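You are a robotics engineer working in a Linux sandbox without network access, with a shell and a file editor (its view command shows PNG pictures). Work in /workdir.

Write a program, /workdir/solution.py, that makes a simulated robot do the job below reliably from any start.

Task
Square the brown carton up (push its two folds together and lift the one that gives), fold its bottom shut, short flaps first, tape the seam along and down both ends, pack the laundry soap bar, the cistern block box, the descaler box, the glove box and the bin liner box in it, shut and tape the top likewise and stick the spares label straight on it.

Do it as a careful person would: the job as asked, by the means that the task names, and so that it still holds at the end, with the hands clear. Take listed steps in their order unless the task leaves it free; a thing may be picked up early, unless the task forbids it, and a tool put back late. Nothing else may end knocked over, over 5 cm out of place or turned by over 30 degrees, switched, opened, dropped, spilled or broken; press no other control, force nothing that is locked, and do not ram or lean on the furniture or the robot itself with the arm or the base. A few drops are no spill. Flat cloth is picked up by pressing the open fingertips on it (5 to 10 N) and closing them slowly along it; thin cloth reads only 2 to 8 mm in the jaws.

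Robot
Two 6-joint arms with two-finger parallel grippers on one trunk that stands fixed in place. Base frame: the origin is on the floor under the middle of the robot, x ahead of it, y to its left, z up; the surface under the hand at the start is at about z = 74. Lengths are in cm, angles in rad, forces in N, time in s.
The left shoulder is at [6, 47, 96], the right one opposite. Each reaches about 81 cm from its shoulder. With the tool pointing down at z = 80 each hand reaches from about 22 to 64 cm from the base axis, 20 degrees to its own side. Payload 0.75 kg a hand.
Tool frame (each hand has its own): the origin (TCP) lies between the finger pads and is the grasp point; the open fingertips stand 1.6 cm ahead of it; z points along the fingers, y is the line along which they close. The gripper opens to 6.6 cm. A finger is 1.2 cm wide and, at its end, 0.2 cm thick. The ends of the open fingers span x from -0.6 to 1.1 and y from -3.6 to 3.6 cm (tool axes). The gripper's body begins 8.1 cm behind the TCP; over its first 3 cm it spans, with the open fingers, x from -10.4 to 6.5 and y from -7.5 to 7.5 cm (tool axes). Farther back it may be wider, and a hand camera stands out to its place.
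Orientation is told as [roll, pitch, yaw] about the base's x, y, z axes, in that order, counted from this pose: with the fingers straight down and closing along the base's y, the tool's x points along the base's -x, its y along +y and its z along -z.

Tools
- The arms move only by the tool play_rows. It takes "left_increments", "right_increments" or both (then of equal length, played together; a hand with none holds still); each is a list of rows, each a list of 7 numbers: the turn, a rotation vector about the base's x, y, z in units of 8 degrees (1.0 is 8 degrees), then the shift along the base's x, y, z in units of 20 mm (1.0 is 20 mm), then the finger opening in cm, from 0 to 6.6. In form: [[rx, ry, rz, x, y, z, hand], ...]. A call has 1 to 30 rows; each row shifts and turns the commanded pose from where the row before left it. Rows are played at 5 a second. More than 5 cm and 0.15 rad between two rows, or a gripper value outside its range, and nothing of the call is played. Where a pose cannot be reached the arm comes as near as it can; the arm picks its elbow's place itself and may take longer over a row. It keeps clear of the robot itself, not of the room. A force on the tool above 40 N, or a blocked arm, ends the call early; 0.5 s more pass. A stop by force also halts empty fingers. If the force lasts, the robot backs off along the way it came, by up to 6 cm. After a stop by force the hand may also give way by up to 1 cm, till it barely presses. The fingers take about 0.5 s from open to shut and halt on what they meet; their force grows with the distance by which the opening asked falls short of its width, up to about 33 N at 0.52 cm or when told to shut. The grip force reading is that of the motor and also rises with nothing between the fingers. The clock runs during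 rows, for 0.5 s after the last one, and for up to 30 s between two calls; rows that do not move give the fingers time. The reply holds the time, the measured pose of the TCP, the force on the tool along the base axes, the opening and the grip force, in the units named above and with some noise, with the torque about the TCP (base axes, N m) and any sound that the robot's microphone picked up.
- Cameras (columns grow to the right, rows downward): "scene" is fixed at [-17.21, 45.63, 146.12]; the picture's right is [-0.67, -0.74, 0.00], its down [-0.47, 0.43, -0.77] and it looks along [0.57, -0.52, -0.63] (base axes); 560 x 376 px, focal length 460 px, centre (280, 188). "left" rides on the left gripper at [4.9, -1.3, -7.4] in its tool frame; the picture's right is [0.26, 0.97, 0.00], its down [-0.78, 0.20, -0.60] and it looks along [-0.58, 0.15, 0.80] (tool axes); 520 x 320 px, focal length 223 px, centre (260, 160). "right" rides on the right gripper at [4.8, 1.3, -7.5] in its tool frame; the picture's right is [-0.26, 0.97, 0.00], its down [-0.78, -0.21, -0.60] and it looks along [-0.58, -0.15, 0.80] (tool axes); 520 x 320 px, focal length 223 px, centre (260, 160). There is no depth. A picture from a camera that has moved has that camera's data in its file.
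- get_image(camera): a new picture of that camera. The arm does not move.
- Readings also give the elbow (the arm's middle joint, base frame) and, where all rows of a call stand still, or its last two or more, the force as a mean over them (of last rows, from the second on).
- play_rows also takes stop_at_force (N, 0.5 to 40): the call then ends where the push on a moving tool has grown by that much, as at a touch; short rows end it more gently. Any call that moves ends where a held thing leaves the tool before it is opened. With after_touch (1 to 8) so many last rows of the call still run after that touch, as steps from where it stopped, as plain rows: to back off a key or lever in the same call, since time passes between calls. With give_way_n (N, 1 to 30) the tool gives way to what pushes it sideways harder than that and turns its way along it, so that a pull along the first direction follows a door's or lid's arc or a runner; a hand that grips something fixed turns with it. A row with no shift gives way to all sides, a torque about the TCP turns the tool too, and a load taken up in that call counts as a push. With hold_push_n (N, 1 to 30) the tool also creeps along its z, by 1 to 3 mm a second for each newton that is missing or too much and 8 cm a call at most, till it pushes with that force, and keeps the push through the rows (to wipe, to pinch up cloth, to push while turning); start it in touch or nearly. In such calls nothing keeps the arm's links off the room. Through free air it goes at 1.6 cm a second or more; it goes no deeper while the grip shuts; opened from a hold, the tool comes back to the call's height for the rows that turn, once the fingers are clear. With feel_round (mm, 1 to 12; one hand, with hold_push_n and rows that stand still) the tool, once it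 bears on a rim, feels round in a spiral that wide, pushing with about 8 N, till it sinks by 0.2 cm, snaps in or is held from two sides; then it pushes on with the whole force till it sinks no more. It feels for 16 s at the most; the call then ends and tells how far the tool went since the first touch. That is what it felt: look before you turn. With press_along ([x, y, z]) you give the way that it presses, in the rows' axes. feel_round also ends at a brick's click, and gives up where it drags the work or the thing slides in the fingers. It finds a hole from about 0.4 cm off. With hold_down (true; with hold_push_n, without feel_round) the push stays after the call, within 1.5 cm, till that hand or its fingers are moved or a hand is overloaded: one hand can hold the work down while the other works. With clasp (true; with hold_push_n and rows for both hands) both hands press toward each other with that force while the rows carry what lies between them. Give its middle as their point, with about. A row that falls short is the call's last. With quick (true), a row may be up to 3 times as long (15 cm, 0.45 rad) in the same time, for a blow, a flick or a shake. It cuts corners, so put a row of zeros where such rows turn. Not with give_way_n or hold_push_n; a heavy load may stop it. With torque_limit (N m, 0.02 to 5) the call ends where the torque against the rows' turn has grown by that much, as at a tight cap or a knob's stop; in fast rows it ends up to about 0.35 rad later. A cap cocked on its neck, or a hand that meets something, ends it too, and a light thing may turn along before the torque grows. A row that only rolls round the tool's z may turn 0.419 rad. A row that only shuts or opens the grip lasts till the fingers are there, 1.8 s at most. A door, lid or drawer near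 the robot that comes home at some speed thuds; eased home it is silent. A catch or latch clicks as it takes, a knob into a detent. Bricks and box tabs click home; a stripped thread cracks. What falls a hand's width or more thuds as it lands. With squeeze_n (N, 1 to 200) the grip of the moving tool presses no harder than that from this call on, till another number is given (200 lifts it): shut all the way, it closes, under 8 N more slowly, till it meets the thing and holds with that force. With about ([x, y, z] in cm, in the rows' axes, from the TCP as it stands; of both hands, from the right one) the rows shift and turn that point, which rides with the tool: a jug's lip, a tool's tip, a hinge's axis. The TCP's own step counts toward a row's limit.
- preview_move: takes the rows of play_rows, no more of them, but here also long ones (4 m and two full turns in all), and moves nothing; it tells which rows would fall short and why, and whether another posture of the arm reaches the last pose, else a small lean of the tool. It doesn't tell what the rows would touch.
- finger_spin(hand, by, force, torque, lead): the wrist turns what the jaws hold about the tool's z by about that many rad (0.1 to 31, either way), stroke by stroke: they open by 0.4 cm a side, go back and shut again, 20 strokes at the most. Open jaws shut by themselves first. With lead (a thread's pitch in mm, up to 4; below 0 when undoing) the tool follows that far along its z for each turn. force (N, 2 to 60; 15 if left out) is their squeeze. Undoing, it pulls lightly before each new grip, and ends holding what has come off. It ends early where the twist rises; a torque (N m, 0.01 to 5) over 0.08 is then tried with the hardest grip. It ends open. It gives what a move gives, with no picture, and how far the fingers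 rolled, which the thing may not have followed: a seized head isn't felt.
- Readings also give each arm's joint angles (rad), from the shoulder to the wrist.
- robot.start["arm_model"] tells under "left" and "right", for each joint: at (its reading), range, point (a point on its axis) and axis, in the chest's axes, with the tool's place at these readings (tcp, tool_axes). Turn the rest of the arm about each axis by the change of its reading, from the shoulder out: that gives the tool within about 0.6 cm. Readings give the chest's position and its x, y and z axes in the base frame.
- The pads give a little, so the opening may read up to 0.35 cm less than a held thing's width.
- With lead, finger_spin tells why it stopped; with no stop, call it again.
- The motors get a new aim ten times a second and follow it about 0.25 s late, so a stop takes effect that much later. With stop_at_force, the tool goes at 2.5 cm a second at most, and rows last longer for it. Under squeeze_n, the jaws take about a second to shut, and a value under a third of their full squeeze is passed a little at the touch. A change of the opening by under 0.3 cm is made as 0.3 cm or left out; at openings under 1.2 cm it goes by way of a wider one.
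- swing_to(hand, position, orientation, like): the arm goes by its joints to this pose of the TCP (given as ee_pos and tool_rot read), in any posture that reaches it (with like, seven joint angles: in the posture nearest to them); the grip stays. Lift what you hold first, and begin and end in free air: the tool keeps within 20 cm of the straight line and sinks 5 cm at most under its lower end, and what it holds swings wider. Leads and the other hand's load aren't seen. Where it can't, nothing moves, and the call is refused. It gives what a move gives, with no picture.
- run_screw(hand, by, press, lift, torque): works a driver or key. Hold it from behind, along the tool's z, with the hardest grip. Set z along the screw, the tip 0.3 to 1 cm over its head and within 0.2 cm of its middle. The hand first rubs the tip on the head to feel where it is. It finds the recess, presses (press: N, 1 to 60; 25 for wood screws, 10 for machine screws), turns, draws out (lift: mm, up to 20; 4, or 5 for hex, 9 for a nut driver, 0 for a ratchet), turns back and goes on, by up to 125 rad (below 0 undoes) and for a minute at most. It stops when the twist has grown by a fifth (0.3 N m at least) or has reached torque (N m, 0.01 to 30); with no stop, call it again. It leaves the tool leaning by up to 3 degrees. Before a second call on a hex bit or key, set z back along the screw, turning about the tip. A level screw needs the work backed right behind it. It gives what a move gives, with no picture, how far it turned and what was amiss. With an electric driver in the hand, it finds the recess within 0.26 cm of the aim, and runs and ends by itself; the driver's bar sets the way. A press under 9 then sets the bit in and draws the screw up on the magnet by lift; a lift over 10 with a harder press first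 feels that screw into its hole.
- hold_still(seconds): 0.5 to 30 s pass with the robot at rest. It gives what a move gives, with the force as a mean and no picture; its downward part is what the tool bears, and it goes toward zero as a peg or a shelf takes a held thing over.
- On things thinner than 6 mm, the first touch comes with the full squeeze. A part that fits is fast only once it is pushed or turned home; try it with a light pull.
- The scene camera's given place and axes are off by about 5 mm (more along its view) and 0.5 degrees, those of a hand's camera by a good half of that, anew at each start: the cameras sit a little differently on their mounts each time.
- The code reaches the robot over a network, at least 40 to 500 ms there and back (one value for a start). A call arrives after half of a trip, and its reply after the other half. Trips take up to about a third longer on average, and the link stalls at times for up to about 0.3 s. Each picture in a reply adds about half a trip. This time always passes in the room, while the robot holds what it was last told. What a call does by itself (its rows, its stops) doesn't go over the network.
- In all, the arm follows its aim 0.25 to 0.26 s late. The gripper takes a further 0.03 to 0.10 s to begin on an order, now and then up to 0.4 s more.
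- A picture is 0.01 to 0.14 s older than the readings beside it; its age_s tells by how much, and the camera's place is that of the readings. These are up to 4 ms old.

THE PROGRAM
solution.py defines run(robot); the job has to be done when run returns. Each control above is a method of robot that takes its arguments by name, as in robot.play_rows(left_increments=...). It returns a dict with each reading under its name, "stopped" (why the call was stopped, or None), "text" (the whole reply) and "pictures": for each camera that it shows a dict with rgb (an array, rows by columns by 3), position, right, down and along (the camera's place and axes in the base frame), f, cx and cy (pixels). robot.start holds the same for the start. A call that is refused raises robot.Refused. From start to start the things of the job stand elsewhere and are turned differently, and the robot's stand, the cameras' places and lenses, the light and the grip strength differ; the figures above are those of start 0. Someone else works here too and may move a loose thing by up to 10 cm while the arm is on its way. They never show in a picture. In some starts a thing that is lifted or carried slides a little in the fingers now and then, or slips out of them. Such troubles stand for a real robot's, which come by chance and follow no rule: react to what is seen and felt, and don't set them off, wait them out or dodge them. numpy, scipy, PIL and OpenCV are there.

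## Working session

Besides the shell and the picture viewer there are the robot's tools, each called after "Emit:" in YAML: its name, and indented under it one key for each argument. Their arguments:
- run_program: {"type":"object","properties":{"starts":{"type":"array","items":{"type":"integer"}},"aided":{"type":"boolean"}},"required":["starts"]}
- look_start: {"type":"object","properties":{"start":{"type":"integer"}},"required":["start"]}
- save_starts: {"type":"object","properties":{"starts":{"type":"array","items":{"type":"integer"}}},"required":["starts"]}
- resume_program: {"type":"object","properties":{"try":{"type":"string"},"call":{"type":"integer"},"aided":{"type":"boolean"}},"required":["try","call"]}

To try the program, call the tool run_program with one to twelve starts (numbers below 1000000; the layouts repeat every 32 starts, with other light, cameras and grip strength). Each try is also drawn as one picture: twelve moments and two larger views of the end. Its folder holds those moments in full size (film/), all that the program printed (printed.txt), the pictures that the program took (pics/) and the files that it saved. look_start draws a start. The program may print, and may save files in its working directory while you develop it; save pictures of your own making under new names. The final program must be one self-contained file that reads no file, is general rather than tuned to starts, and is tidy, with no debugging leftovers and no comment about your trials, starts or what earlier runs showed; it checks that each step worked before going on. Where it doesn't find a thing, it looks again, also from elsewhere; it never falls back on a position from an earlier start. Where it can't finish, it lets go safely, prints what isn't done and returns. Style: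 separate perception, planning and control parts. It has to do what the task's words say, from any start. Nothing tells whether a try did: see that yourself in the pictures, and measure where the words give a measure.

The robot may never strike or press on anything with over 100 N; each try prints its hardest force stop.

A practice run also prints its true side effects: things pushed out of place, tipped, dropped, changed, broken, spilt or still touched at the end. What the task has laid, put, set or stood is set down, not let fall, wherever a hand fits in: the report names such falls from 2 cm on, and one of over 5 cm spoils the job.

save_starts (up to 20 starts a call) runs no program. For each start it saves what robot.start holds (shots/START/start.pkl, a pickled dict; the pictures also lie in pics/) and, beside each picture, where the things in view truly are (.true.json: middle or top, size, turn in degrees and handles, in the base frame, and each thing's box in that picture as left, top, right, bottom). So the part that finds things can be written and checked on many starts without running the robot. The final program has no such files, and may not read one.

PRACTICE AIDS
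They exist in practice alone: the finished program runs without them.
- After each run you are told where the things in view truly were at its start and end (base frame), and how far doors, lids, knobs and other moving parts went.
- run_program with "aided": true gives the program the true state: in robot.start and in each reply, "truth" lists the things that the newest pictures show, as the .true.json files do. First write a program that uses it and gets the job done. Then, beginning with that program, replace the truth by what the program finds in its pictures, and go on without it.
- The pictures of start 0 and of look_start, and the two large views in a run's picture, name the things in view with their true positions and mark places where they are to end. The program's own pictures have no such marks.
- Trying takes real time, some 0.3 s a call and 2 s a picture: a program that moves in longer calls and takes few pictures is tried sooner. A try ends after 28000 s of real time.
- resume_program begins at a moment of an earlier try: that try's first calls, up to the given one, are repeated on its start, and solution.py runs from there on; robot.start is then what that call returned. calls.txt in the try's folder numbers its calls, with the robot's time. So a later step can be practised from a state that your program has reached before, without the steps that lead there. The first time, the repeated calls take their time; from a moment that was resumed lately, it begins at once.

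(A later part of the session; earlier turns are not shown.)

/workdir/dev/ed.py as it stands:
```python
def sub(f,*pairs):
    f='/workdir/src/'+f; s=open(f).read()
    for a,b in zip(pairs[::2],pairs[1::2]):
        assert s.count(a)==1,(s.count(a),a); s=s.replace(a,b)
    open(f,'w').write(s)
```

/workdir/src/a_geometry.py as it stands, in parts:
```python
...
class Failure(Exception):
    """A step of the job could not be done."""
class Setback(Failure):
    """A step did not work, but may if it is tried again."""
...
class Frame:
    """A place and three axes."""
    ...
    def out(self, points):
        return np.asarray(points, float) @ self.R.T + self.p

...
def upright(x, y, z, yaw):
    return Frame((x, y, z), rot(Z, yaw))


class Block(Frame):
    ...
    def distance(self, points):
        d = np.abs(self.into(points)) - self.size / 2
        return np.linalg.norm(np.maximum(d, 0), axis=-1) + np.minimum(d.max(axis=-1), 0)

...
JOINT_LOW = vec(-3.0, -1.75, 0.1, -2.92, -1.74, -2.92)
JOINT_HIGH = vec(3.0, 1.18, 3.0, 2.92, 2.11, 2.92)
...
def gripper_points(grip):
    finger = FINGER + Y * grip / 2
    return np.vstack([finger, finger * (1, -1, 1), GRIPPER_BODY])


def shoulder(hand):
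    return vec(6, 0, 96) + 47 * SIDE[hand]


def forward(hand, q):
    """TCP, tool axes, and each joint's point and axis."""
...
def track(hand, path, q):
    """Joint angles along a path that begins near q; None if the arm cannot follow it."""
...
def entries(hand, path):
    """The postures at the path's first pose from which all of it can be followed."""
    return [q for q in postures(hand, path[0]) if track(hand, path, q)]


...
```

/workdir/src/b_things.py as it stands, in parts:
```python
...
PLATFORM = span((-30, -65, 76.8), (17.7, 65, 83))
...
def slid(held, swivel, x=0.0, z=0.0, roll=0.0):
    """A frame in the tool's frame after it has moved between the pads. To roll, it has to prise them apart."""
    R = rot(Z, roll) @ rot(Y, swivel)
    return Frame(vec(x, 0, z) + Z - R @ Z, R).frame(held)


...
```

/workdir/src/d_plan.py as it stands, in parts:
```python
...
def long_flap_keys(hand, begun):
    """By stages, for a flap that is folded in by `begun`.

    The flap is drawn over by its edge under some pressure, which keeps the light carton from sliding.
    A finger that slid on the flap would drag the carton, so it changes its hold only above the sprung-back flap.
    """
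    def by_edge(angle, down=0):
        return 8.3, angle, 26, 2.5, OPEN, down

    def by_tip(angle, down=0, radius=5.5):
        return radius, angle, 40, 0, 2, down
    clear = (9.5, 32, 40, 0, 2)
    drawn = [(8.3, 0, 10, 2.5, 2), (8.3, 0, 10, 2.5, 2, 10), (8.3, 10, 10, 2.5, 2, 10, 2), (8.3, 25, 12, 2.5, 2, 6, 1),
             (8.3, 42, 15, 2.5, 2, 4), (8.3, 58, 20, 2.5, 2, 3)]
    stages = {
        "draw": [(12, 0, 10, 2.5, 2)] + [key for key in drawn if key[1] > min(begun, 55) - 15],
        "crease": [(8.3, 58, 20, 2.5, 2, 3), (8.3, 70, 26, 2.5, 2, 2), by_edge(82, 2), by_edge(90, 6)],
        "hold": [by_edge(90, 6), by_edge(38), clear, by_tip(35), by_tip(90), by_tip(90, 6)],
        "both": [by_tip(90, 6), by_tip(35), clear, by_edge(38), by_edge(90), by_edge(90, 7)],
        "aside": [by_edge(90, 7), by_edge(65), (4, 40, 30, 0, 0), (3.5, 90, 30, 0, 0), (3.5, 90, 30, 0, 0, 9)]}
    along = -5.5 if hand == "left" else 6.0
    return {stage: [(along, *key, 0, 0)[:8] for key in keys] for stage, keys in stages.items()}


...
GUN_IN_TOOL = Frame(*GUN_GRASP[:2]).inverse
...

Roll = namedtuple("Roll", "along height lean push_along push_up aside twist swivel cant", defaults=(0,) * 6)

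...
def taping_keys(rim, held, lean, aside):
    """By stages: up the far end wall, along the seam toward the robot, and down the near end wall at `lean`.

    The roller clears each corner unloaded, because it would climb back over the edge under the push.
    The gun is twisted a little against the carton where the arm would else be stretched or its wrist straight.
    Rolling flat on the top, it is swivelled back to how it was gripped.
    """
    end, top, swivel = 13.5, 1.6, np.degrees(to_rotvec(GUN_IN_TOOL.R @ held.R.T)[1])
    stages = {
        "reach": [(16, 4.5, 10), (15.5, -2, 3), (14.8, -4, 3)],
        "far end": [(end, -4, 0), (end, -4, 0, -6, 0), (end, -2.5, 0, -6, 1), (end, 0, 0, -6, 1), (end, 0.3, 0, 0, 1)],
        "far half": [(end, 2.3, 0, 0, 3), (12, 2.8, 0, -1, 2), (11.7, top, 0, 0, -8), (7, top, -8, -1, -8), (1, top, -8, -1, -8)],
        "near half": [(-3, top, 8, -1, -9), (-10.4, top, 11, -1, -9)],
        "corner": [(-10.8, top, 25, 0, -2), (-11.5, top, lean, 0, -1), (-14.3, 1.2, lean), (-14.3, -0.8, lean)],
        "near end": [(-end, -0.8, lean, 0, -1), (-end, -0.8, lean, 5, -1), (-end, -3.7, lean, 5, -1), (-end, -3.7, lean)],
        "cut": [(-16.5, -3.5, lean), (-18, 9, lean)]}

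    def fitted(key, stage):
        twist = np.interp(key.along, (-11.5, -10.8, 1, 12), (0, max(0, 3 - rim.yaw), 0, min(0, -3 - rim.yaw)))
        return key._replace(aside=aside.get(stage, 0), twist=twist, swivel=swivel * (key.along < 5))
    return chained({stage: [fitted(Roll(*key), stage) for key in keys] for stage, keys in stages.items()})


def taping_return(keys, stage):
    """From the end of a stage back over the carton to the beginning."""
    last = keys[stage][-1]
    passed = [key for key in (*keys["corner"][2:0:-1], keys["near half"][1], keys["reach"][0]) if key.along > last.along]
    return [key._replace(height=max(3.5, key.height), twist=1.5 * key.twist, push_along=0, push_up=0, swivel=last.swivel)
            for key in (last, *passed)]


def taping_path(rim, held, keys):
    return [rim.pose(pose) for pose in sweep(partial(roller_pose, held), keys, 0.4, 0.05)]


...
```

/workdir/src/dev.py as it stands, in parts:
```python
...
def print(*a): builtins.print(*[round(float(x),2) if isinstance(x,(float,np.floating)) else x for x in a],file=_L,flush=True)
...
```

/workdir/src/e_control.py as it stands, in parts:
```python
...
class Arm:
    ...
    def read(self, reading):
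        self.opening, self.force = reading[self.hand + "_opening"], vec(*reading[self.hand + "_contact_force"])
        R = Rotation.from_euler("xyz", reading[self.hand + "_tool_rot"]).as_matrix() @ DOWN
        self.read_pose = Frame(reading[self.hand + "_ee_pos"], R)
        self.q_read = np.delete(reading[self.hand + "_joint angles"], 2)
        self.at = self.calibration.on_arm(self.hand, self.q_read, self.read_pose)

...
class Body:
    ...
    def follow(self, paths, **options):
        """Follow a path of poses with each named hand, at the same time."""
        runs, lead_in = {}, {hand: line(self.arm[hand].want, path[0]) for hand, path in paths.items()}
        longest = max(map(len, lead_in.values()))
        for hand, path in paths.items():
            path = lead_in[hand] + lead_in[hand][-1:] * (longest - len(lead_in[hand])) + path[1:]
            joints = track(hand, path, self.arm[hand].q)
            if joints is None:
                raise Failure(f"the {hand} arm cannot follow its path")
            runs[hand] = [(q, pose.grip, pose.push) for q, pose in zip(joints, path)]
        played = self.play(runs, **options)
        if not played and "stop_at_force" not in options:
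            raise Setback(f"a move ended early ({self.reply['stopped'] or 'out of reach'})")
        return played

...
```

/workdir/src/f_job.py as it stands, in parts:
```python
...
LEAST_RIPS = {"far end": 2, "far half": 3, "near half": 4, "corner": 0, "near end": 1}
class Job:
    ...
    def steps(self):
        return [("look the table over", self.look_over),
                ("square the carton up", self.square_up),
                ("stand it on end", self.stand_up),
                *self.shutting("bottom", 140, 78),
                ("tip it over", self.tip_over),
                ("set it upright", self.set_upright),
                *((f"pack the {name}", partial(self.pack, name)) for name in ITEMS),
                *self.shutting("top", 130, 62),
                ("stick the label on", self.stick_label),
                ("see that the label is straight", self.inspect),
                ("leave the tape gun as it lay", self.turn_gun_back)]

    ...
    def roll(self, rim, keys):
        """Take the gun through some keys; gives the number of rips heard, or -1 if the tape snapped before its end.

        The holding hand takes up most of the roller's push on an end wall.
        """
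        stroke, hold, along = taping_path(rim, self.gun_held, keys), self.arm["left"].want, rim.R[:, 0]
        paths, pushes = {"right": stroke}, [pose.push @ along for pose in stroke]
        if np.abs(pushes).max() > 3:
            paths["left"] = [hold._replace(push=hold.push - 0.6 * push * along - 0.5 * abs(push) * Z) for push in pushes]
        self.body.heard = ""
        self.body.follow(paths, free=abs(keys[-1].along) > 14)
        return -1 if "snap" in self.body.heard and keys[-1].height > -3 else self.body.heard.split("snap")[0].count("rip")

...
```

View /workdir/v/a.png

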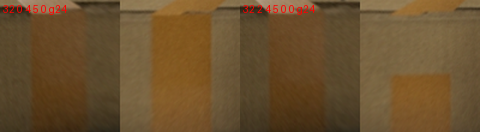

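```bash
cd /workdir && PYTHONPATH=dev python3 - <<'E'
from ed import sub
sub('d_plan.py','push_up aside twist swivel cant"','push_up cant aside twist swivel"',
'''    The roller clears each corner unloaded, because it would climb back over the edge under the push.
''','''    A push on an end wall cants the gun between the jaws before it bears, so the hand turns ahead by as much.
    The roller clears each corner unloaded, because it would climb back over the edge under the push.
''',
'''    stages = {
        "reach": [(16, 4.5, 10), (15.5, -2, 3), (14.8, -4, 3)],
        "far end": [(end, -4, 0), (end, -4, 0, -6, 0), (end, -2.5, 0, -6, 1), (end, 0, 0, -6, 1), (end, 0.3, 0, 0, 1)],
        "far half": [(end, 2.3, 0, 0, 3), (12, 2.8, 0, -1, 2),''','''    cant = np.interp(lean, (66, 78), (11, 5))
    stages = {
        "reach": [(16, 4.5, 10), (15.5, -3.8, 7), (14.3, -3.8, 7)],
        "far end": [(end, -3.8, 7), (end, -3.8, 7, -3, 0, -12), (end, -2.5, 7, -3, 1, -12), (end, 0, 7, -3, 1, -12), (end, 0.3, 7, 0, 1)],
        "far half": [(end, 2.5, 5, 0, 3), (12, 3, 0, -1, 2),''',
'''[(-end, -0.8, lean, 0, -1), (-end, -0.8, lean, 5, -1), (-end, -3.7, lean, 5, -1), (-end, -3.7, lean)],
        "cut": [(-16.5, -3.5, lean), (-18, 9, lean)]}''','''[(-end, -0.8, lean, 0, -0.5), (-end, -0.8, lean, 3, -0.5), (-end, -1.2, lean, 4.3, -0.5, 0.6 * cant),
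                     (-end, -4, lean, 4.3, -1, cant), (-end, -4, lean, 0, 0, cant)],
        "cut": [(-16.5, -3.5, lean, 0, 0, cant), (-18, 9, lean, 0, 0, cant)]}''',
'''push_along=0, push_up=0, swivel=last.swivel)''','''push_along=0, push_up=0, swivel=last.swivel, cant=last.cant)''')
sub('f_job.py','''"top", 130, 62''','''"top", 130, 66''','''np.abs(pushes).max() > 3:''','''np.abs(pushes).max() > 2:''',
'hold.push - 0.6 * push * along - 0.5 * abs(push) * Z) for push in pushes]','hold.push - push * along - abs(push) * Z) for push in np.clip(pushes, -3, 3)]',
'takes up most of the roller','takes up the roller')
E
cat dev/plantest* | head -70; ls dev
```

```text
exec(open('/workdir/dev/S.py').read())
ims=[];nm=[]
for n in (list(map(int,sys.argv[1:])) or range(32)):
    w=world_of(n); t0=time.time(); o=[]; im0=world_map(w); R=[]
    def park(name,depth=0):
        grip,way,c=plan_grip(w,name,w.things[name],ANY_GRIP)
        for b in way.blocked_by(w):
            if depth<2: park(b,depth+1)
        try: s=plan_parking(w,name,grip,R+[]); o.append(f'{name[:3]}{grip[:2] if any(grip[:2]) else ""}{f"!{c:.1f}"+why(w,way) if c>.05 else ""}>{np.linalg.norm(s.p-w.things[name].p):.0f}'); w.things[name]=s
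        except Failure as e: o.append('FAIL '+name)
    def clear(*ways):
        R.extend(ways)
        for way in ways:
            for b in way.blocked_by(w): park(b)
    R.append(gun_way(w.things[GUN]))
    P1=carton_place(w,35,1); (bed,skew),way,c=plan_squaring(w,P1)
    if c>FEASIBLE:
        g,sw,c2=plan_sliding(w); o.append(f'slide({c:.1f}){why(w,way)} {g.p[:2]} {c2:.1f}'); clear(sw); w.things[FLAT]=g; (bed,skew),way,c=plan_squaring(w,P1); R.pop()
    c-=.5*len(way.blocked_by(w)); o.append(f'sk{skew} bed({bed.p[0]:.0f},{bed.p[1]:.0f},{bed.yaw:.0f}) {c:.1f}'+(why(w,way) if c>.6 else '')+f' gt{gun_turn(w.things[GUN])}')
    clear(way,R[0]); im=world_map(w,[(r.points,(255,200,120)) for r in R])
    del w.things[FLAT]; K=tipping_keys(upturned(P1).rim,upright(41,P1.p[1],74,1)); tw=Way([(h,sweep(partial(clasp_pose,h),sum(K.values(),[]))) for h in HANDS])
    P3=carton_place(w,41,-3); st=[on_bottom(P3).rim.pose(p) for p in sweep(partial(roller_pose,GUN_IN_TOOL),sum(taping_keys(62).values(),[]))]
    tp=Way([('right',st),('left',long_flap_path(on_bottom(P3).rim,'left',*long_flap_keys('left'))),('right',long_flap_path(on_bottom(P3).rim,'right','draw','crease','hold'))],[Frame(*p[:2]).out(GUN_IN_TOOL.out(GUN_BODY)) for p in st])
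    for tag,x in (('gun',R[0]),('tip',tw),('top',tp)):
        if x.cost(w)>.05+1.2*(tag=='gun'): o.append(f'{tag}:{x.cost(w):.1f}'+why(w,x))
    w.things[CARTON]=on_bottom(carton_place(w,33.3,-3)); R[1:]=[]; o.append('|')
    for name in ITEMS:
        if plan_grip(w,name,w.things[name],packing_grips(name))[2]>.4: park(name)
        del w.things[name]
    print(n,f't{time.time()-t0:.0f}',*o); ims+=[im0,im]; nm+=[str(n)]*2
if len(ims)<=24: show(ims,4,1,nm)
S.py
all
armfit.py
b
batest.py
calfit.py
calfit2.py
camerr.py
clear.py
ct.py
dry
ed.py
go
gt.py
it.py
l
lay.pkl
lens.py
mklay.py
mont.py
names.py
plantest.py
ptest.py
q.py
r
rect.py
s
slips.py
tails.py
tm.py
tp.py
v
z
```

```bash
cd /workdir && export OMP_NUM_THREADS=1 && cat dev/tp.py | head -30; grep -n "def entries" -A10 src/*_*.py | cut -d- -f3- ; grep -n "def ease" -A8 src/*_*.py | cut -d- -f3-; grep -n "def gripper_points" -A14 src/*_*.py | cut -d- -f3-; grep -n "def track" -A14 src/*_*.py | cut -d- -f3-
```

```text
exec(open('/workdir/dev/S.py').read())
import re
def true_gun(t,n):
    c,h=vec(*t['centre']),vec(*t['handles'][0])
    d=unit(c-h); u=rot(n,-np.degrees(np.arctan2(1.8,9.3)))@d; n=unit(n-u*(n@u)); R=np.column_stack([u,np.cross(n,u),n]); return Frame(h+7.25*u,R)
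for run in sys.argv[1:]:
    Rs=replies(run); L=open(rundir(run)+'/log.txt').read().split('\n'); off=int(open(rundir(run)+'/calls.txt').readlines()[-1].split()[0])-(len(Rs)-1); T={}; out=run
    rows={int(l.split()[1]):l for l in L if l.startswith('   r ')}
    for i,r in enumerate(Rs):
        T.update({t['name']:t for t in r['truth']})
        if i+off in rows:
            l=rows[i+off]; f,b=T['brown carton'],T['brown carton back wall']; m=(vec(*f['centre'])+b['centre'])/2; rim=upright(*m+5.3*Z,wrap(f['yaw'],180)); g=true_gun(T["red tape gun"],-rim.R[:,1])
            bel=vec(*map(float,re.search(r'\[(.*)\]',l)[1].split())); tr=rim.into(g.out(ROLLER))
            if l.split()[2]=='14.8': out+='\n'
            if l.split()[2]!='-18': out+=f" {l.split()[3]}r({tr[0]:.1f} {tr[1]:.1f} {tr[2]:.1f})d({tr[0]-bel[0]:.1f} {tr[2]-bel[2]:.1f})"
    print(out)
src/a_geometry.py:287:def entries(hand, path):
    """The postures at the path's first pose from which all of it can be followed."""
    return [q for q in postures(hand, path[0]) if track(hand, path, q)]


def ease(hand, path):
    """How far (rad) the best way of following a path stays from the joints' ends and from a straight wrist."""
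    runs = [np.array(run) for q in postures(hand, path[0]) if (run := track(hand, path, q))]
    return max((min((run - JOINT_LOW).min(), (JOINT_HIGH - run).min(), np.abs(run[:, 4]).min()) for run in runs),
               default=-1.0)
src/a_geometry.py:292:def ease(hand, path):
    """How far (rad) the best way of following a path stays from the joints' ends and from a straight wrist."""
    runs = [np.array(run) for q in postures(hand, path[0]) if (run := track(hand, path, q))]
    return max((min((run - JOINT_LOW).min(), (JOINT_HIGH - run).min(), np.abs(run[:, 4]).min()) for run in runs),
               default=-1.0)
src/a_geometry.py:232:def gripper_points(grip):
    finger = FINGER + Y * grip / 2
    return np.vstack([finger, finger * (1, -1, 1), GRIPPER_BODY])


def shoulder(hand):
    return vec(6, 0, 96) + 47 * SIDE[hand]


def forward(hand, q):
    """TCP, tool axes, and each joint's point and axis."""
    sign = -SIDE[hand][1]
    waist = from_rotvec(Z * sign * q[0])
    fore = waist @ from_rotvec(Y * (q[1] + q[2] - np.pi / 2))
    rolled = fore @ from_rotvec(X * sign * q[3])
src/a_geometry.py:275:def track(hand, path, q):
    """Joint angles along a path that begins near q; None if the arm cannot follow it."""
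    joints = []
    for pose in path:
        near = [n for n in postures(hand, pose) if np.abs(n - q).max() < 0.7]
        if not near:
            return None
        q = near[0]
        joints.append(q)
    return joints


def entries(hand, path):
    """The postures at the path's first pose from which all of it can be followed."""
    return [q for q in postures(hand, path[0]) if track(hand, path, q)]
```

```bash
cd /workdir && export OMP_NUM_THREADS=1 && cat > dev/tk.py <<'E'
exec(open('/workdir/dev/S.py').read())
def stats(rim,lean,held=GUN_IN_TOOL):
    K=taping_keys(rim,held,lean,{}); keys=sum(K.values(),[]); P=taping_path(rim,held,keys)
    E=[q for q in entries('right',P) if q[3]<0] or entries('right',P)
    if not E: return 'NONE'
    run=np.array(track('right',P,E[0])); w=max(np.linalg.norm(forward('right',q)[2][3]-shoulder('right')) for q in run)
    cl=min(PLATFORM.distance(Frame(*p[:2]).out(gripper_points(2.2))).min() for p in P)
    bad=[]
    for s in LEAST_RIPS:
        ks=[]
        for t in K:
            ks+=K[t]
            if t==s: break
        if not track('right',taping_path(rim,held,ks+taping_return(K,s)),E[0]): bad.append(s)
    return f'lim{min((run-JOINT_LOW).min(),(JOINT_HIGH-run).min()):.2f} q5 {np.abs(run[:,4]).min():.2f} w{w:.1f} pl{cl:.1f} {bad or ""}'
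for nm,(x,y,yaw),z,lean in (('bot',(35,-6.5,1),93,78),('botfar',(38.5,-9.5,-2),93,78),('top',(40.7,-6.5,-3),84.75,66),('topfeed',(40.7,-10,-3),84.75,66)):
    for d in ((0,0,0),(1.5,1,3),(1.5,1,-3),(-1.5,-1,3),(-1.5,-1,-3)):
        rim=upright(x+d[0],y+d[1],z,yaw+d[2]); print(nm,d,*[stats(rim,lean,slid(GUN_IN_TOOL,*s))+'|' for s in ((0,),(-8,1,0),(8,0,0))])
E
python3 dev/tk.py; grep -n "^GRIPPER_BODY" -A3 src/a_geometry.py
```

```text
bot (0, 0, 0) lim0.40 q5 0.25 w54.5 pl5.6 | lim0.43 q5 0.22 w56.4 pl5.8 | lim0.40 q5 0.25 w53.4 pl5.6 |
bot (1.5, 1, 3) lim0.36 q5 0.32 w56.4 pl5.6 | lim0.37 q5 0.28 w58.3 pl5.8 | lim0.36 q5 0.32 w55.4 pl5.6 |
bot (1.5, 1, -3) lim0.50 q5 0.27 w55.8 pl5.6 | lim0.52 q5 0.23 w57.6 pl5.8 | lim0.50 q5 0.27 w54.7 pl5.6 |
bot (-1.5, -1, 3) lim0.31 q5 0.24 w53.2 pl5.6 | lim0.34 q5 0.20 w55.2 pl5.8 | lim0.31 q5 0.24 w52.1 pl5.6 |
bot (-1.5, -1, -3) lim0.46 q5 0.21 w52.6 pl5.6 | lim0.49 q5 0.17 w54.5 pl5.8 | lim0.46 q5 0.21 w51.5 pl5.6 |
botfar (0, 0, 0) lim0.34 q5 0.32 w56.0 pl5.6 | lim0.37 q5 0.28 w57.7 pl5.8 | lim0.34 q5 0.32 w55.0 pl5.6 |
botfar (1.5, 1, 3) lim0.30 q5 0.39 w57.8 pl5.6 | NONE| lim0.30 q5 0.39 w56.9 pl5.6 |
botfar (1.5, 1, -3) lim0.44 q5 0.33 w56.7 pl5.6 | lim0.46 q5 0.30 w58.4 pl5.8 | lim0.44 q5 0.33 w55.7 pl5.6 |
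botfar (-1.5, -1, 3) lim0.25 q5 0.30 w54.7 pl5.6 | lim0.27 q5 0.26 w56.4 pl5.8 | lim0.25 q5 0.30 w53.6 pl5.6 |
botfar (-1.5, -1, -3) lim0.39 q5 0.27 w53.6 pl5.6 | lim0.42 q5 0.23 w55.4 pl5.8 | lim0.39 q5 0.27 w52.5 pl5.6 |
top (0, 0, 0) lim0.40 q5 0.61 w55.7 pl1.0 | lim0.44 q5 0.58 w57.0 pl1.4 | lim0.36 q5 0.61 w55.2 pl1.0 |
top (1.5, 1, 3) lim0.31 q5 0.64 w57.8 pl1.0 | lim0.33 q5 0.61 w59.0 pl1.4 | lim0.28 q5 0.64 w57.2 pl1.0 |
top (1.5, 1, -3) lim0.38 q5 0.60 w56.2 pl1.0 | lim0.41 q5 0.56 w57.5 pl1.4 | lim0.34 q5 0.60 w55.6 pl1.0 |
top (-1.5, -1, 3) lim0.36 q5 0.62 w54.4 pl1.0 | lim0.37 q5 0.58 w55.6 pl1.4 | lim0.36 q5 0.62 w53.8 pl1.0 |
top (-1.5, -1, -3) lim0.48 q5 0.58 w52.9 pl1.0 | lim0.49 q5 0.54 w54.2 pl1.4 | lim0.47 q5 0.58 w52.2 pl1.0 |
topfeed (0, 0, 0) lim0.33 q5 0.65 w54.5 pl1.0 | lim0.35 q5 0.61 w55.7 pl1.4 | lim0.33 q5 0.65 w54.0 pl1.0 |
topfeed (1.5, 1, 3) lim0.31 q5 0.69 w56.5 pl1.0 | lim0.32 q5 0.65 w57.6 pl1.4 | lim0.31 q5 0.69 w55.9 pl1.0 |
topfeed (1.5, 1, -3) lim0.43 q5 0.64 w55.0 pl1.0 | lim0.45 q5 0.60 w56.2 pl1.4 | lim0.39 q5 0.64 w54.4 pl1.0 |
topfeed (-1.5, -1, 3) lim0.24 q5 0.66 w53.1 pl1.0 | lim0.25 q5 0.61 w54.3 pl1.4 | lim0.24 q5 0.66 w52.6 pl1.0 |
topfeed (-1.5, -1, -3) lim0.36 q5 0.61 w51.7 pl1.0 | lim0.37 q5 0.57 w53.0 pl1.4 | lim0.36 q5 0.61 w51.1 pl1.0 |
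223:GRIPPER_BODY = np.vstack([span(low, high).surface() for low, high in (
224-    ((-2.5, -7.5, -9.9), (2.5, 7.5, -7.4)),
225-    ((4.5, -2.5, -8.8), (6.5, 2.5, -6.6)),
226-    ((-11.5, -2.3, -14.2), (-6.5, 2.3, -10.1)),
```

```bash
cd /workdir && PYTHONPATH=dev python3 - <<'E'
from ed import sub
sub('e_control.py','raise Failure(f"the {hand} arm cannot follow its path")','raise Setback(f"the {hand} arm cannot follow its path")')
E
grep -n "class Failure" -A8 src/*_*.py | cut -d- -f3-; dev/all
```

```text
src/a_geometry.py:35:class Failure(Exception):
    """A step of the job could not be done."""


class Setback(Failure):
    """A step did not work, but may if it is tried again."""


def vec(*values):
```

Emit:
run_program:
  starts: [32,36,45,46,48,50,33,47,52,53,54,55]
  aided: true

```text
start 32: the program ran to its end; ended at 1979 s after 678 calls; force stops 0; side effects: none; picture: runs/134_start32/film.png
truly, at the start (base frame, cm): brown carton middle [37.3, -2.0, 74.2], turned -77.0 degrees; laundry soap bar middle [43.0, 17.2, 75.7], turned 16.0 degrees; brown carton inside top [32.7, -3.0, 82.8], turned -77.0 degrees; cistern block box middle [50.9, 35.1, 75.5], turned -167.0 degrees; descaler box middle [34.7, 29.3, 75.8], turned 161.0 degrees; glove box middle [46.1, -34.0, 75.9], turned 0.0 degrees; bin liner box middle [59.2, -32.0, 76.0], turned 16.0 degrees; spares label middle [57.9, 20.6, 81.5], turned -105.0 degrees; brown carton back bottom flap middle [31.7, -20.7, 75.2], turned to 0.0 degrees (shut 90.0, open 0.0); brown carton back wall middle [41.1, -18.5, 75.2], turned to 178.0 degrees (shut 90.0, open 0.0); brown carton front bottom flap middle [27.9, -4.1, 74.2], turned to 0.0 degrees (shut 90.0, open 0.0); brown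 carton left bottom flap middle [27.5, -0.6, 74.9], turned to 0.0 degrees (shut 90.0, open 0.0); brown carton left wall middle [36.5, 1.5, 74.9], turned to 2.0 degrees (shut 90.0, open 0.0); brown carton right bottom flap middle [32.8, -24.0, 74.5], turned to -0.0 degrees (shut 90.0, open 0.0); brown carton back top flap middle [50.5, -16.4, 75.2], turned to 0.0 degrees (shut 90.0, open 0.0); brown carton front top flap middle [46.7, 0.2, 74.2], turned to 0.0 degrees (shut 90.0, open 0.0)
truly, at the end (base frame, cm): brown carton middle [40.4, 2.1, 79.5], turned -3.0 degrees; spares label middle [39.8, -3.8, 85.0], turned -90.0 degrees; red tape gun middle [44.8, -52.5, 76.9], turned 12.0 degrees; brown carton back wall middle [40.2, -15.2, 79.5], turned to 92.3 degrees (shut 90.0, open 0.0); brown carton back top flap middle [40.4, -10.9, 84.8], turned to 90.1 degrees (shut 90.0, open 0.0); brown carton left top flap middle [32.4, -6.0, 84.4], turned to 90.0 degrees (shut 90.0, open 0.0)
truly, parts that move: brown carton back bottom flap turns from 90 (shut) to 0 (open) degrees: 0 at the start, -1.9 to 90.3 on the way, 90.1 at the end; brown carton back wall turns from 90 (shut) to 0 (open) degrees: 178 at the start, 45 to 178 on the way, 92.3 at the end; brown carton front bottom flap turns from 90 (shut) to 0 (open) degrees: 0 at the start, -0.2 to 90.3 on the way, 90.2 at the end; brown carton left bottom flap turns from 90 (shut) to 0 (open) degrees: 0 at the start, 0 to 133.3 on the way, 89.7 at the end; brown carton left wall turns from 90 (shut) to 0 (open) degrees: 2 at the start, 2 to 135 on the way, 87.7 at the end; brown carton right bottom flap turns from 90 (shut) to 0 (open) degrees: -0 at the start, -0.5 to 135.4 on the way, 89.8 at the end; brown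 carton back top flap turns from 90 (shut) to 0 (open) degrees: 0 at the start, -1.5 to 90.3 on the way, 90.1 at the end; brown carton front top flap turns from 90 (shut) to 0 (open) degrees: 0 at the start, -1.4 to 90.2 on the way, 90.2 at the end

start 36: the program ran to its end; ended at 1932 s after 752 calls; force stops 0; side effects: none; picture: runs/134_start36/film.png
truly, at the start (base frame, cm): laundry soap bar middle [28.4, 20.2, 75.7], turned -20.0 degrees; brown carton inside top [37.7, -2.8, 82.8], turned -107.0 degrees; cistern block box middle [41.0, 40.5, 75.5], turned 108.0 degrees; descaler box middle [29.3, 35.7, 75.8], turned -134.0 degrees; glove box middle [29.7, -37.7, 75.9], turned -2.0 degrees; bin liner box middle [46.1, -38.2, 76.0], turned -12.0 degrees; spares label middle [43.8, 20.7, 81.5], turned -93.0 degrees; brown carton back wall middle [37.1, -20.4, 75.2], turned to 178.0 degrees (shut 90.0, open 0.0); brown carton back bottom flap middle [27.9, -17.5, 75.2], turned to 0.0 degrees (shut 90.0, open 0.0); brown carton back top flap middle [46.3, -23.3, 75.2], turned to 0.0 degrees (shut 90.0, open 0.0); brown carton left wall middle [43.2, -0.9, 74.9], turned to 2.0 degrees (shut 90.0, open 0.0); brown carton front bottom flap middle [33.0, -1.3, 74.2], turned to 0.0 degrees (shut 90.0, open 0.0); brown carton front top flap middle [51.4, -7.1, 74.2], turned to 0.0 degrees (shut 90.0, open 0.0); brown carton left bottom flap middle [34.4, 1.9, 74.9], turned to 0.0 degrees (shut 90.0, open 0.0); brown carton left top flap middle [52.0, -3.6, 74.9], turned to 0.0 degrees (shut 90.0, open 0.0); label feeder middle [46.4, 20.6, 77.7], turned -93.0 degrees
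truly, at the end (base frame, cm): brown carton middle [41.0, 1.9, 79.5], turned -3.0 degrees; spares label middle [40.9, -4.0, 85.0], turned -94.0 degrees; red tape gun middle [48.9, -52.7, 76.9], turned -10.0 degrees; label feeder middle [46.4, 20.6, 77.7], turned -93.0 degrees; brown carton back wall middle [40.6, -15.5, 79.5], turned to 92.3 degrees (shut 90.0, open 0.0); brown carton back top flap middle [40.9, -11.2, 84.8], turned to 90.1 degrees (shut 90.0, open 0.0); brown carton left top flap middle [33.0, -6.2, 84.4], turned to 89.8 degrees (shut 90.0, open 0.0)
truly, parts that move: brown carton back wall turns from 90 (shut) to 0 (open) degrees: 178 at the start, 45 to 178 on the way, 92.3 at the end; brown carton back bottom flap turns from 90 (shut) to 0 (open) degrees: 0 at the start, -2.3 to 90.3 on the way, 90.1 at the end; brown carton back top flap turns from 90 (shut) to 0 (open) degrees: 0 at the start, -2 to 90.3 on the way, 90.1 at the end; brown carton left wall turns from 90 (shut) to 0 (open) degrees: 2 at the start, 2 to 135 on the way, 87.7 at the end; brown carton front bottom flap turns from 90 (shut) to 0 (open) degrees: 0 at the start, -0.2 to 90.3 on the way, 90.2 at the end; brown carton front top flap turns from 90 (shut) to 0 (open) degrees: 0 at the start, -1 to 90.1 on the way, 90.1 at the end; brown carton left bottom flap turns from 90 (shut) to 0 (open) degrees: 0 at the start, 0 to 139.2 on the way, 89.8 at the end; brown carton left top flap turns from 90 (shut) to 0 (open) degrees: 0 at the start, -0.7 to 128.7 on the way, 89.8 at the end

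start 45: the program ran to its end; ended at 828 s after 281 calls; force stops 0; side effects: sp gun is still touched; picture: runs/134_start45/film.png
truly, at the start (base frame, cm): brown carton middle [43.7, -0.1, 74.2], turned -95.0 degrees; laundry soap bar middle [50.8, 20.6, 75.7], turned -175.0 degrees; brown carton inside top [39.0, 0.3, 82.8], turned -95.0 degrees; cistern block box middle [53.3, 31.7, 75.5], turned 3.0 degrees; descaler box middle [41.0, 39.2, 75.8], turned 173.0 degrees; glove box middle [43.3, -32.2, 75.9], turned -3.0 degrees; bin liner box middle [58.6, -32.6, 76.0], turned 1.0 degrees; spares label middle [65.0, 26.9, 81.5], turned -97.0 degrees; brown carton back bottom flap middle [32.8, -16.2, 75.2], turned to 0.0 degrees (shut 90.0, open 0.0); brown carton right bottom flap middle [32.9, -19.8, 74.5], turned to -0.0 degrees (shut 90.0, open 0.0); brown carton back wall middle [42.4, -17.0, 75.2], turned to 178.0 degrees (shut 90.0, open 0.0); brown carton front bottom flap middle [34.1, 0.7, 74.2], turned to 0.0 degrees (shut 90.0, open 0.0); brown carton left bottom flap middle [34.8, 4.2, 74.9], turned to 0.0 degrees (shut 90.0, open 0.0); brown carton left wall middle [44.0, 3.4, 74.9], turned to 2.0 degrees (shut 90.0, open 0.0); brown carton back top flap middle [52.0, -17.8, 75.2], turned to 0.0 degrees (shut 90.0, open 0.0); brown carton right top flap middle [51.3, -21.2, 74.5], turned to -0.0 degrees (shut 90.0, open 0.0)
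truly, at the end (base frame, cm): brown carton middle [39.4, -0.4, 87.9], turned 176.0 degrees; brown carton inside top [38.8, -9.0, 92.6], turned 176.0 degrees; cistern block box middle [53.3, 31.7, 75.5], turned 3.0 degrees; descaler box middle [41.0, 39.2, 75.8], turned 173.0 degrees; glove box middle [33.5, -38.1, 75.9], turned 107.0 degrees; spares label middle [65.0, 26.9, 81.5], turned -97.0 degrees; red tape gun middle [39.0, -55.5, 97.1], turned 16.0 degrees; brown carton back wall middle [37.8, -17.7, 87.9], turned to 91.6 degrees (shut 90.0, open 0.0); brown carton back bottom flap middle [38.1, -13.3, 93.2], turned to 90.2 degrees (shut 90.0, open 0.0)
truly, parts that move: brown carton back bottom flap turns from 90 (shut) to 0 (open) degrees: 0 at the start, -1.9 to 90.3 on the way, 90.2 at the end; brown carton right bottom flap turns from 90 (shut) to 0 (open) degrees: -0 at the start, -0 to 137.5 on the way, 90 at the end; brown carton back wall turns from 90 (shut) to 0 (open) degrees: 178 at the start, 45 to 178 on the way, 91.6 at the end; brown carton front bottom flap turns from 90 (shut) to 0 (open) degrees: 0 at the start, -0.1 to 90.3 on the way, 90.3 at the end; brown carton left bottom flap turns from 90 (shut) to 0 (open) degrees: 0 at the start, 0 to 137.5 on the way, 90 at the end; brown carton left wall turns from 90 (shut) to 0 (open) degrees: 2 at the start, 2 to 135 on the way, 88.4 at the end; brown carton back top flap turns from 90 (shut) to 0 (open) degrees: 0 at the start, -0.5 to 2.5 on the way, 0.6 at the end; brown carton right top flap turns from 90 (shut) to 0 (open) degrees: -0 at the start, -0 to -0 on the way, 0 at the end

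start 46: the program ran to its end; ended at 1168 s after 423 calls; force stops 0; side effects: none; picture: runs/134_start46/film.png
truly, at the start (base frame, cm): brown carton middle [45.1, -4.2, 74.2], turned -84.0 degrees; laundry soap bar middle [40.0, 16.4, 75.7], turned -21.0 degrees; brown carton inside top [40.4, -4.7, 82.8], turned -84.0 degrees; cistern block box middle [49.1, 40.6, 75.5], turned -62.0 degrees; descaler box middle [36.6, 42.1, 75.8], turned -1.0 degrees; glove box middle [41.3, -36.7, 75.9], turned 7.0 degrees; bin liner box middle [60.5, -37.4, 76.0], turned -8.0 degrees; spares label middle [51.8, 19.6, 81.5], turned -91.0 degrees; brown carton back bottom flap middle [37.1, -22.1, 75.2], turned to 0.0 degrees (shut 90.0, open 0.0); brown carton front bottom flap middle [35.5, -5.1, 74.2], turned to 0.0 degrees (shut 90.0, open 0.0); brown carton left bottom flap middle [35.5, -1.6, 74.9], turned to 0.0 degrees (shut 90.0, open 0.0); label feeder middle [54.4, 19.5, 77.7], turned -91.0 degrees; brown carton back wall middle [46.7, -21.1, 75.2], turned to 178.0 degrees (shut 90.0, open 0.0); brown carton left wall middle [44.7, -0.7, 74.9], turned to 2.0 degrees (shut 90.0, open 0.0); brown carton back top flap middle [56.3, -20.2, 75.2], turned to 0.0 degrees (shut 90.0, open 0.0); brown carton front top flap middle [54.7, -3.3, 74.2], turned to 0.0 degrees (shut 90.0, open 0.0)
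truly, at the end (base frame, cm): brown carton middle [36.1, 4.0, 79.5], turned -3.0 degrees; laundry soap bar middle [41.2, -10.1, 76.4], turned -3.0 degrees; brown carton inside top [35.6, -4.6, 74.8], turned -3.0 degrees; cistern block box middle [29.6, -10.1, 76.2], turned -3.0 degrees; descaler box middle [36.6, 42.1, 75.8], turned -1.0 degrees; glove box middle [38.0, -42.2, 75.9], turned 9.0 degrees; bin liner box middle [60.5, -37.4, 76.0], turned -8.0 degrees; spares label middle [51.8, 19.6, 81.5], turned -91.0 degrees; label feeder middle [54.4, 19.5, 77.7], turned -91.0 degrees; brown carton front top flap middle [36.1, 4.0, 89.1], turned to 0.8 degrees (shut 90.0, open 0.0); red tape gun middle [50.1, -53.0, 76.9], turned 12.0 degrees; brown carton back top flap middle [35.4, -13.4, 89.1], turned to -0.7 degrees (shut 90.0, open 0.0); brown carton back wall middle [35.4, -13.3, 79.5], turned to 91.0 degrees (shut 90.0, open 0.0); brown carton front bottom flap middle [35.9, -0.3, 74.2], turned to 90.2 degrees (shut 90.0, open 0.0); brown carton left top flap middle [23.6, -4.0, 88.7], turned to 0.1 degrees (shut 90.0, open 0.0); brown carton left wall middle [23.6, -4.0, 79.5], turned to 89.0 degrees (shut 90.0, open 0.0)
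truly, parts that move: brown carton back bottom flap turns from 90 (shut) to 0 (open) degrees: 0 at the start, -1.8 to 90.3 on the way, 90.2 at the end; brown carton front bottom flap turns from 90 (shut) to 0 (open) degrees: 0 at the start, 0 to 90.3 on the way, 90.2 at the end; brown carton left bottom flap turns from 90 (shut) to 0 (open) degrees: 0 at the start, 0 to 137.5 on the way, 89.9 at the end; brown carton back wall turns from 90 (shut) to 0 (open) degrees: 178 at the start, 45 to 178 on the way, 91 at the end; brown carton left wall turns from 90 (shut) to 0 (open) degrees: 2 at the start, 2 to 135 on the way, 89 at the end; brown carton back top flap turns from 90 (shut) to 0 (open) degrees: 0 at the start, -1.2 to 2.4 on the way, -0.7 at the end; brown carton front top flap turns from 90 (shut) to 0 (open) degrees: 0 at the start, 0 to 2.6 on the way, 0.8 at the end; brown carton left top flap turns from 90 (shut) to 0 (open) degrees: 0 at the start, 0 to 0.1 on the way, 0.1 at the end

start 48: the program ran to its end; ended at 645 s after 260 calls; force stops 0; side effects: sp gun on the floor; picture: runs/134_start48/film.png
truly, at the start (base frame, cm): brown carton middle [49.5, -14.8, 74.2], turned -99.0 degrees; laundry soap bar middle [40.3, 4.0, 75.7], turned -179.0 degrees; brown carton inside top [44.8, -14.1, 82.8], turned -99.0 degrees; cistern block box middle [58.8, 28.7, 75.5], turned -158.0 degrees; descaler box middle [37.9, 13.5, 75.8], turned 30.0 degrees; glove box middle [42.0, -47.4, 75.9], turned -8.0 degrees; bin liner box middle [60.6, -48.6, 76.0], turned -9.0 degrees; spares label middle [54.4, 9.3, 81.5], turned -83.0 degrees; brown carton back bottom flap middle [37.3, -30.1, 75.2], turned to 0.0 degrees (shut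 90.0, open 0.0); brown carton back wall middle [46.8, -31.6, 75.2], turned to 178.0 degrees (shut 90.0, open 0.0); brown carton front bottom flap middle [39.9, -13.3, 74.2], turned to 0.0 degrees (shut 90.0, open 0.0); brown carton left bottom flap middle [40.9, -9.9, 74.9], turned to 0.0 degrees (shut 90.0, open 0.0); brown carton back top flap middle [56.3, -33.1, 75.2], turned to 0.0 degrees (shut 90.0, open 0.0); brown carton left wall middle [50.0, -11.4, 74.9], turned to 2.0 degrees (shut 90.0, open 0.0); brown carton front top flap middle [59.0, -16.3, 74.2], turned to 0.0 degrees (shut 90.0, open 0.0); brown carton left top flap middle [59.1, -12.8, 74.9], turned to 0.0 degrees (shut 90.0, open 0.0)
truly, at the end (base frame, cm): brown carton middle [38.2, 2.4, 87.9], turned 176.0 degrees; laundry soap bar middle [36.1, 22.3, 75.7], turned 21.0 degrees; cistern block box middle [58.8, 28.7, 75.5], turned -158.0 degrees; descaler box middle [37.9, 13.5, 75.8], turned 30.0 degrees; glove box middle [34.3, -73.6, 75.9], turned -74.0 degrees; bin liner box middle [56.1, -73.2, 76.0], turned 2.0 degrees; spares label middle [54.4, 9.3, 81.5], turned -83.0 degrees; brown carton back bottom flap middle [36.9, -11.4, 95.8], turned to 53.3 degrees (shut 90.0, open 0.0); brown carton right bottom flap middle [29.5, -5.8, 92.9], turned to 88.3 degrees (shut 90.0, open 0.0); brown carton front bottom flap middle [37.9, -1.0, 95.8], turned to 53.3 degrees (shut 90.0, open 0.0); brown carton left bottom flap middle [45.2, -6.7, 92.9], turned to 88.3 degrees (shut 90.0, open 0.0); brown carton right wall middle [25.2, -5.4, 87.9], turned to 88.9 degrees (shut 90.0, open 0.0); brown carton back wall middle [36.6, -14.9, 87.9], turned to 91.1 degrees (shut 90.0, open 0.0);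 brown carton right top flap middle [25.2, -5.4, 78.7], turned to -0.0 degrees (shut 90.0, open 0.0); brown carton front top flap middle [38.1, 2.3, 78.3], turned to 2.1 degrees (shut 90.0, open 0.0); brown carton left top flap middle [49.5, -7.1, 78.7], turned to 0.0 degrees (shut 90.0, open 0.0)
truly, parts that move: brown carton back bottom flap turns from 90 (shut) to 0 (open) degrees: 0 at the start, -2.3 to 90.3 on the way, 53.3 at the end; brown carton back wall turns from 90 (shut) to 0 (open) degrees: 178 at the start, 45 to 178 on the way, 91.1 at the end; brown carton front bottom flap turns from 90 (shut) to 0 (open) degrees: 0 at the start, -0.7 to 90.3 on the way, 53.3 at the end; brown carton left bottom flap turns from 90 (shut) to 0 (open) degrees: 0 at the start, 0 to 135.9 on the way, 88.3 at the end; brown carton back top flap turns from 90 (shut) to 0 (open) degrees: 0 at the start, 0 to 2.8 on the way, 0.3 at the end; brown carton left wall turns from 90 (shut) to 0 (open) degrees: 2 at the start, 2 to 135 on the way, 88.9 at the end; brown carton front top flap turns from 90 (shut) to 0 (open) degrees: 0 at the start, 0 to 2.1 on the way, 2.1 at the end; brown carton left top flap turns from 90 (shut) to 0 (open) degrees: 0 at the start, 0 to 0 on the way, 0 at the end

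start 50: the program ran to its end; ended at 2085 s after 741 calls; force stops 0; side effects: none; picture: runs/134_start50/film.png
truly, at the start (base frame, cm): brown carton middle [46.0, 0.0, 74.2], turned -95.0 degrees; laundry soap bar middle [44.7, 21.2, 75.7], turned -174.0 degrees; brown carton inside top [41.3, 0.5, 82.8], turned -95.0 degrees; cistern block box middle [35.8, 31.3, 75.5], turned 108.0 degrees; descaler box middle [43.3, 43.6, 75.8], turned 97.0 degrees; glove box middle [35.7, -32.5, 75.9], turned -13.0 degrees; bin liner box middle [50.1, -35.0, 76.0], turned -4.0 degrees; spares label middle [58.8, 33.4, 81.5], turned -118.0 degrees; brown carton back bottom flap middle [34.8, -16.0, 75.2], turned to 0.0 degrees (shut 90.0, open 0.0); brown carton left bottom flap middle [37.1, 4.4, 74.9], turned to 0.0 degrees (shut 90.0, open 0.0); brown carton right bottom flap middle [34.9, -19.5, 74.5], turned to -0.0 degrees (shut 90.0, open 0.0); brown carton front bottom flap middle [36.4, 0.9, 74.2], turned to 0.0 degrees (shut 90.0, open 0.0); brown carton left wall middle [46.3, 3.5, 74.9], turned to 2.0 degrees (shut 90.0, open 0.0); brown carton back wall middle [44.4, -16.9, 75.2], turned to 178.0 degrees (shut 90.0, open 0.0); brown carton left top flap middle [55.5, 2.7, 74.9], turned to 0.0 degrees (shut 90.0, open 0.0); brown carton back top flap middle [54.0, -17.8, 75.2], turned to 0.0 degrees (shut 90.0, open 0.0)
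truly, at the end (base frame, cm): brown carton middle [40.0, 2.4, 79.5], turned -2.0 degrees; spares label middle [39.0, -3.4, 85.0], turned -91.0 degrees; red tape gun middle [49.2, -48.9, 76.9], turned 21.0 degrees; brown carton back wall middle [39.8, -15.0, 79.5], turned to 91.1 degrees (shut 90.0, open 0.0); brown carton back top flap middle [39.9, -10.7, 84.8], turned to 90.1 degrees (shut 90.0, open 0.0); label feeder middle [61.1, 32.2, 77.7], turned -118.0 degrees; brown carton left top flap middle [32.1, -6.0, 84.4], turned to 89.9 degrees (shut 90.0, open 0.0)
truly, parts that move: brown carton back bottom flap turns from 90 (shut) to 0 (open) degrees: 0 at the start, -1.6 to 90.3 on the way, 90 at the end; brown carton left bottom flap turns from 90 (shut) to 0 (open) degrees: 0 at the start, 0 to 133.1 on the way, 89.7 at the end; brown carton right bottom flap turns from 90 (shut) to 0 (open) degrees: -0 at the start, -0.2 to 137.3 on the way, 89.8 at the end; brown carton front bottom flap turns from 90 (shut) to 0 (open) degrees: 0 at the start, -1.5 to 90.3 on the way, 90.2 at the end; brown carton left wall turns from 90 (shut) to 0 (open) degrees: 2 at the start, 2 to 135 on the way, 88.9 at the end; brown carton back wall turns from 90 (shut) to 0 (open) degrees: 178 at the start, 45 to 178 on the way, 91.1 at the end; brown carton left top flap turns from 90 (shut) to 0 (open) degrees: 0 at the start, -0.6 to 130.1 on the way, 89.9 at the end; brown carton back top flap turns from 90 (shut) to 0 (open) degrees: 0 at the start, -1.2 to 90.3 on the way, 90.1 at the end

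start 33: the program ran to its end; ended at 2000 s after 766 calls; force stops 0; side effects: none; picture: runs/134_start33/film.png
truly, at the start (base frame, cm): brown carton middle [38.5, -7.5, 74.2], turned -90.0 degrees; laundry soap bar middle [30.0, 10.5, 75.7], turned -2.0 degrees; brown carton inside top [33.8, -7.5, 82.8], turned -90.0 degrees; cistern block box middle [28.0, 22.9, 75.5], turned -54.0 degrees; descaler box middle [39.0, 29.9, 75.8], turned -53.0 degrees; glove box middle [30.0, -42.8, 75.9], turned 1.0 degrees; bin liner box middle [45.0, -42.8, 76.0], turned -2.0 degrees; spares label middle [47.0, 18.0, 81.5], turned -90.0 degrees; brown carton back wall middle [38.5, -24.5, 75.2], turned to 178.0 degrees (shut 90.0, open 0.0); brown carton back bottom flap middle [28.9, -24.5, 75.2], turned to 0.0 degrees (shut 90.0, open 0.0); brown carton right wall middle [38.5, -28.0, 74.5], turned to 2.0 degrees (shut 90.0, open 0.0); brown carton left wall middle [38.5, -4.0, 74.9], turned to 2.0 degrees (shut 90.0, open 0.0); brown carton left bottom flap middle [29.3, -4.0, 74.9], turned to 0.0 degrees (shut 90.0, open 0.0); label feeder middle [49.6, 18.0, 77.7], turned -90.0 degrees; brown carton back top flap middle [48.1, -24.5, 75.2], turned to 0.0 degrees (shut 90.0, open 0.0); brown carton right bottom flap middle [29.3, -28.0, 74.5], turned to -0.0 degrees (shut 90.0, open 0.0)
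truly, at the end (base frame, cm): brown carton middle [39.6, 1.7, 79.5], turned -3.0 degrees; spares label middle [39.4, -4.1, 85.0], turned -94.0 degrees; red tape gun middle [41.5, -55.7, 76.9], turned 11.0 degrees; brown carton back wall middle [39.4, -15.7, 79.5], turned to 92.3 degrees (shut 90.0, open 0.0); brown carton back top flap middle [39.6, -11.3, 84.8], turned to 90.2 degrees (shut 90.0, open 0.0); label feeder middle [49.6, 18.0, 77.7], turned -90.0 degrees; brown carton left top flap middle [31.7, -6.4, 84.4], turned to 90.0 degrees (shut 90.0, open 0.0)
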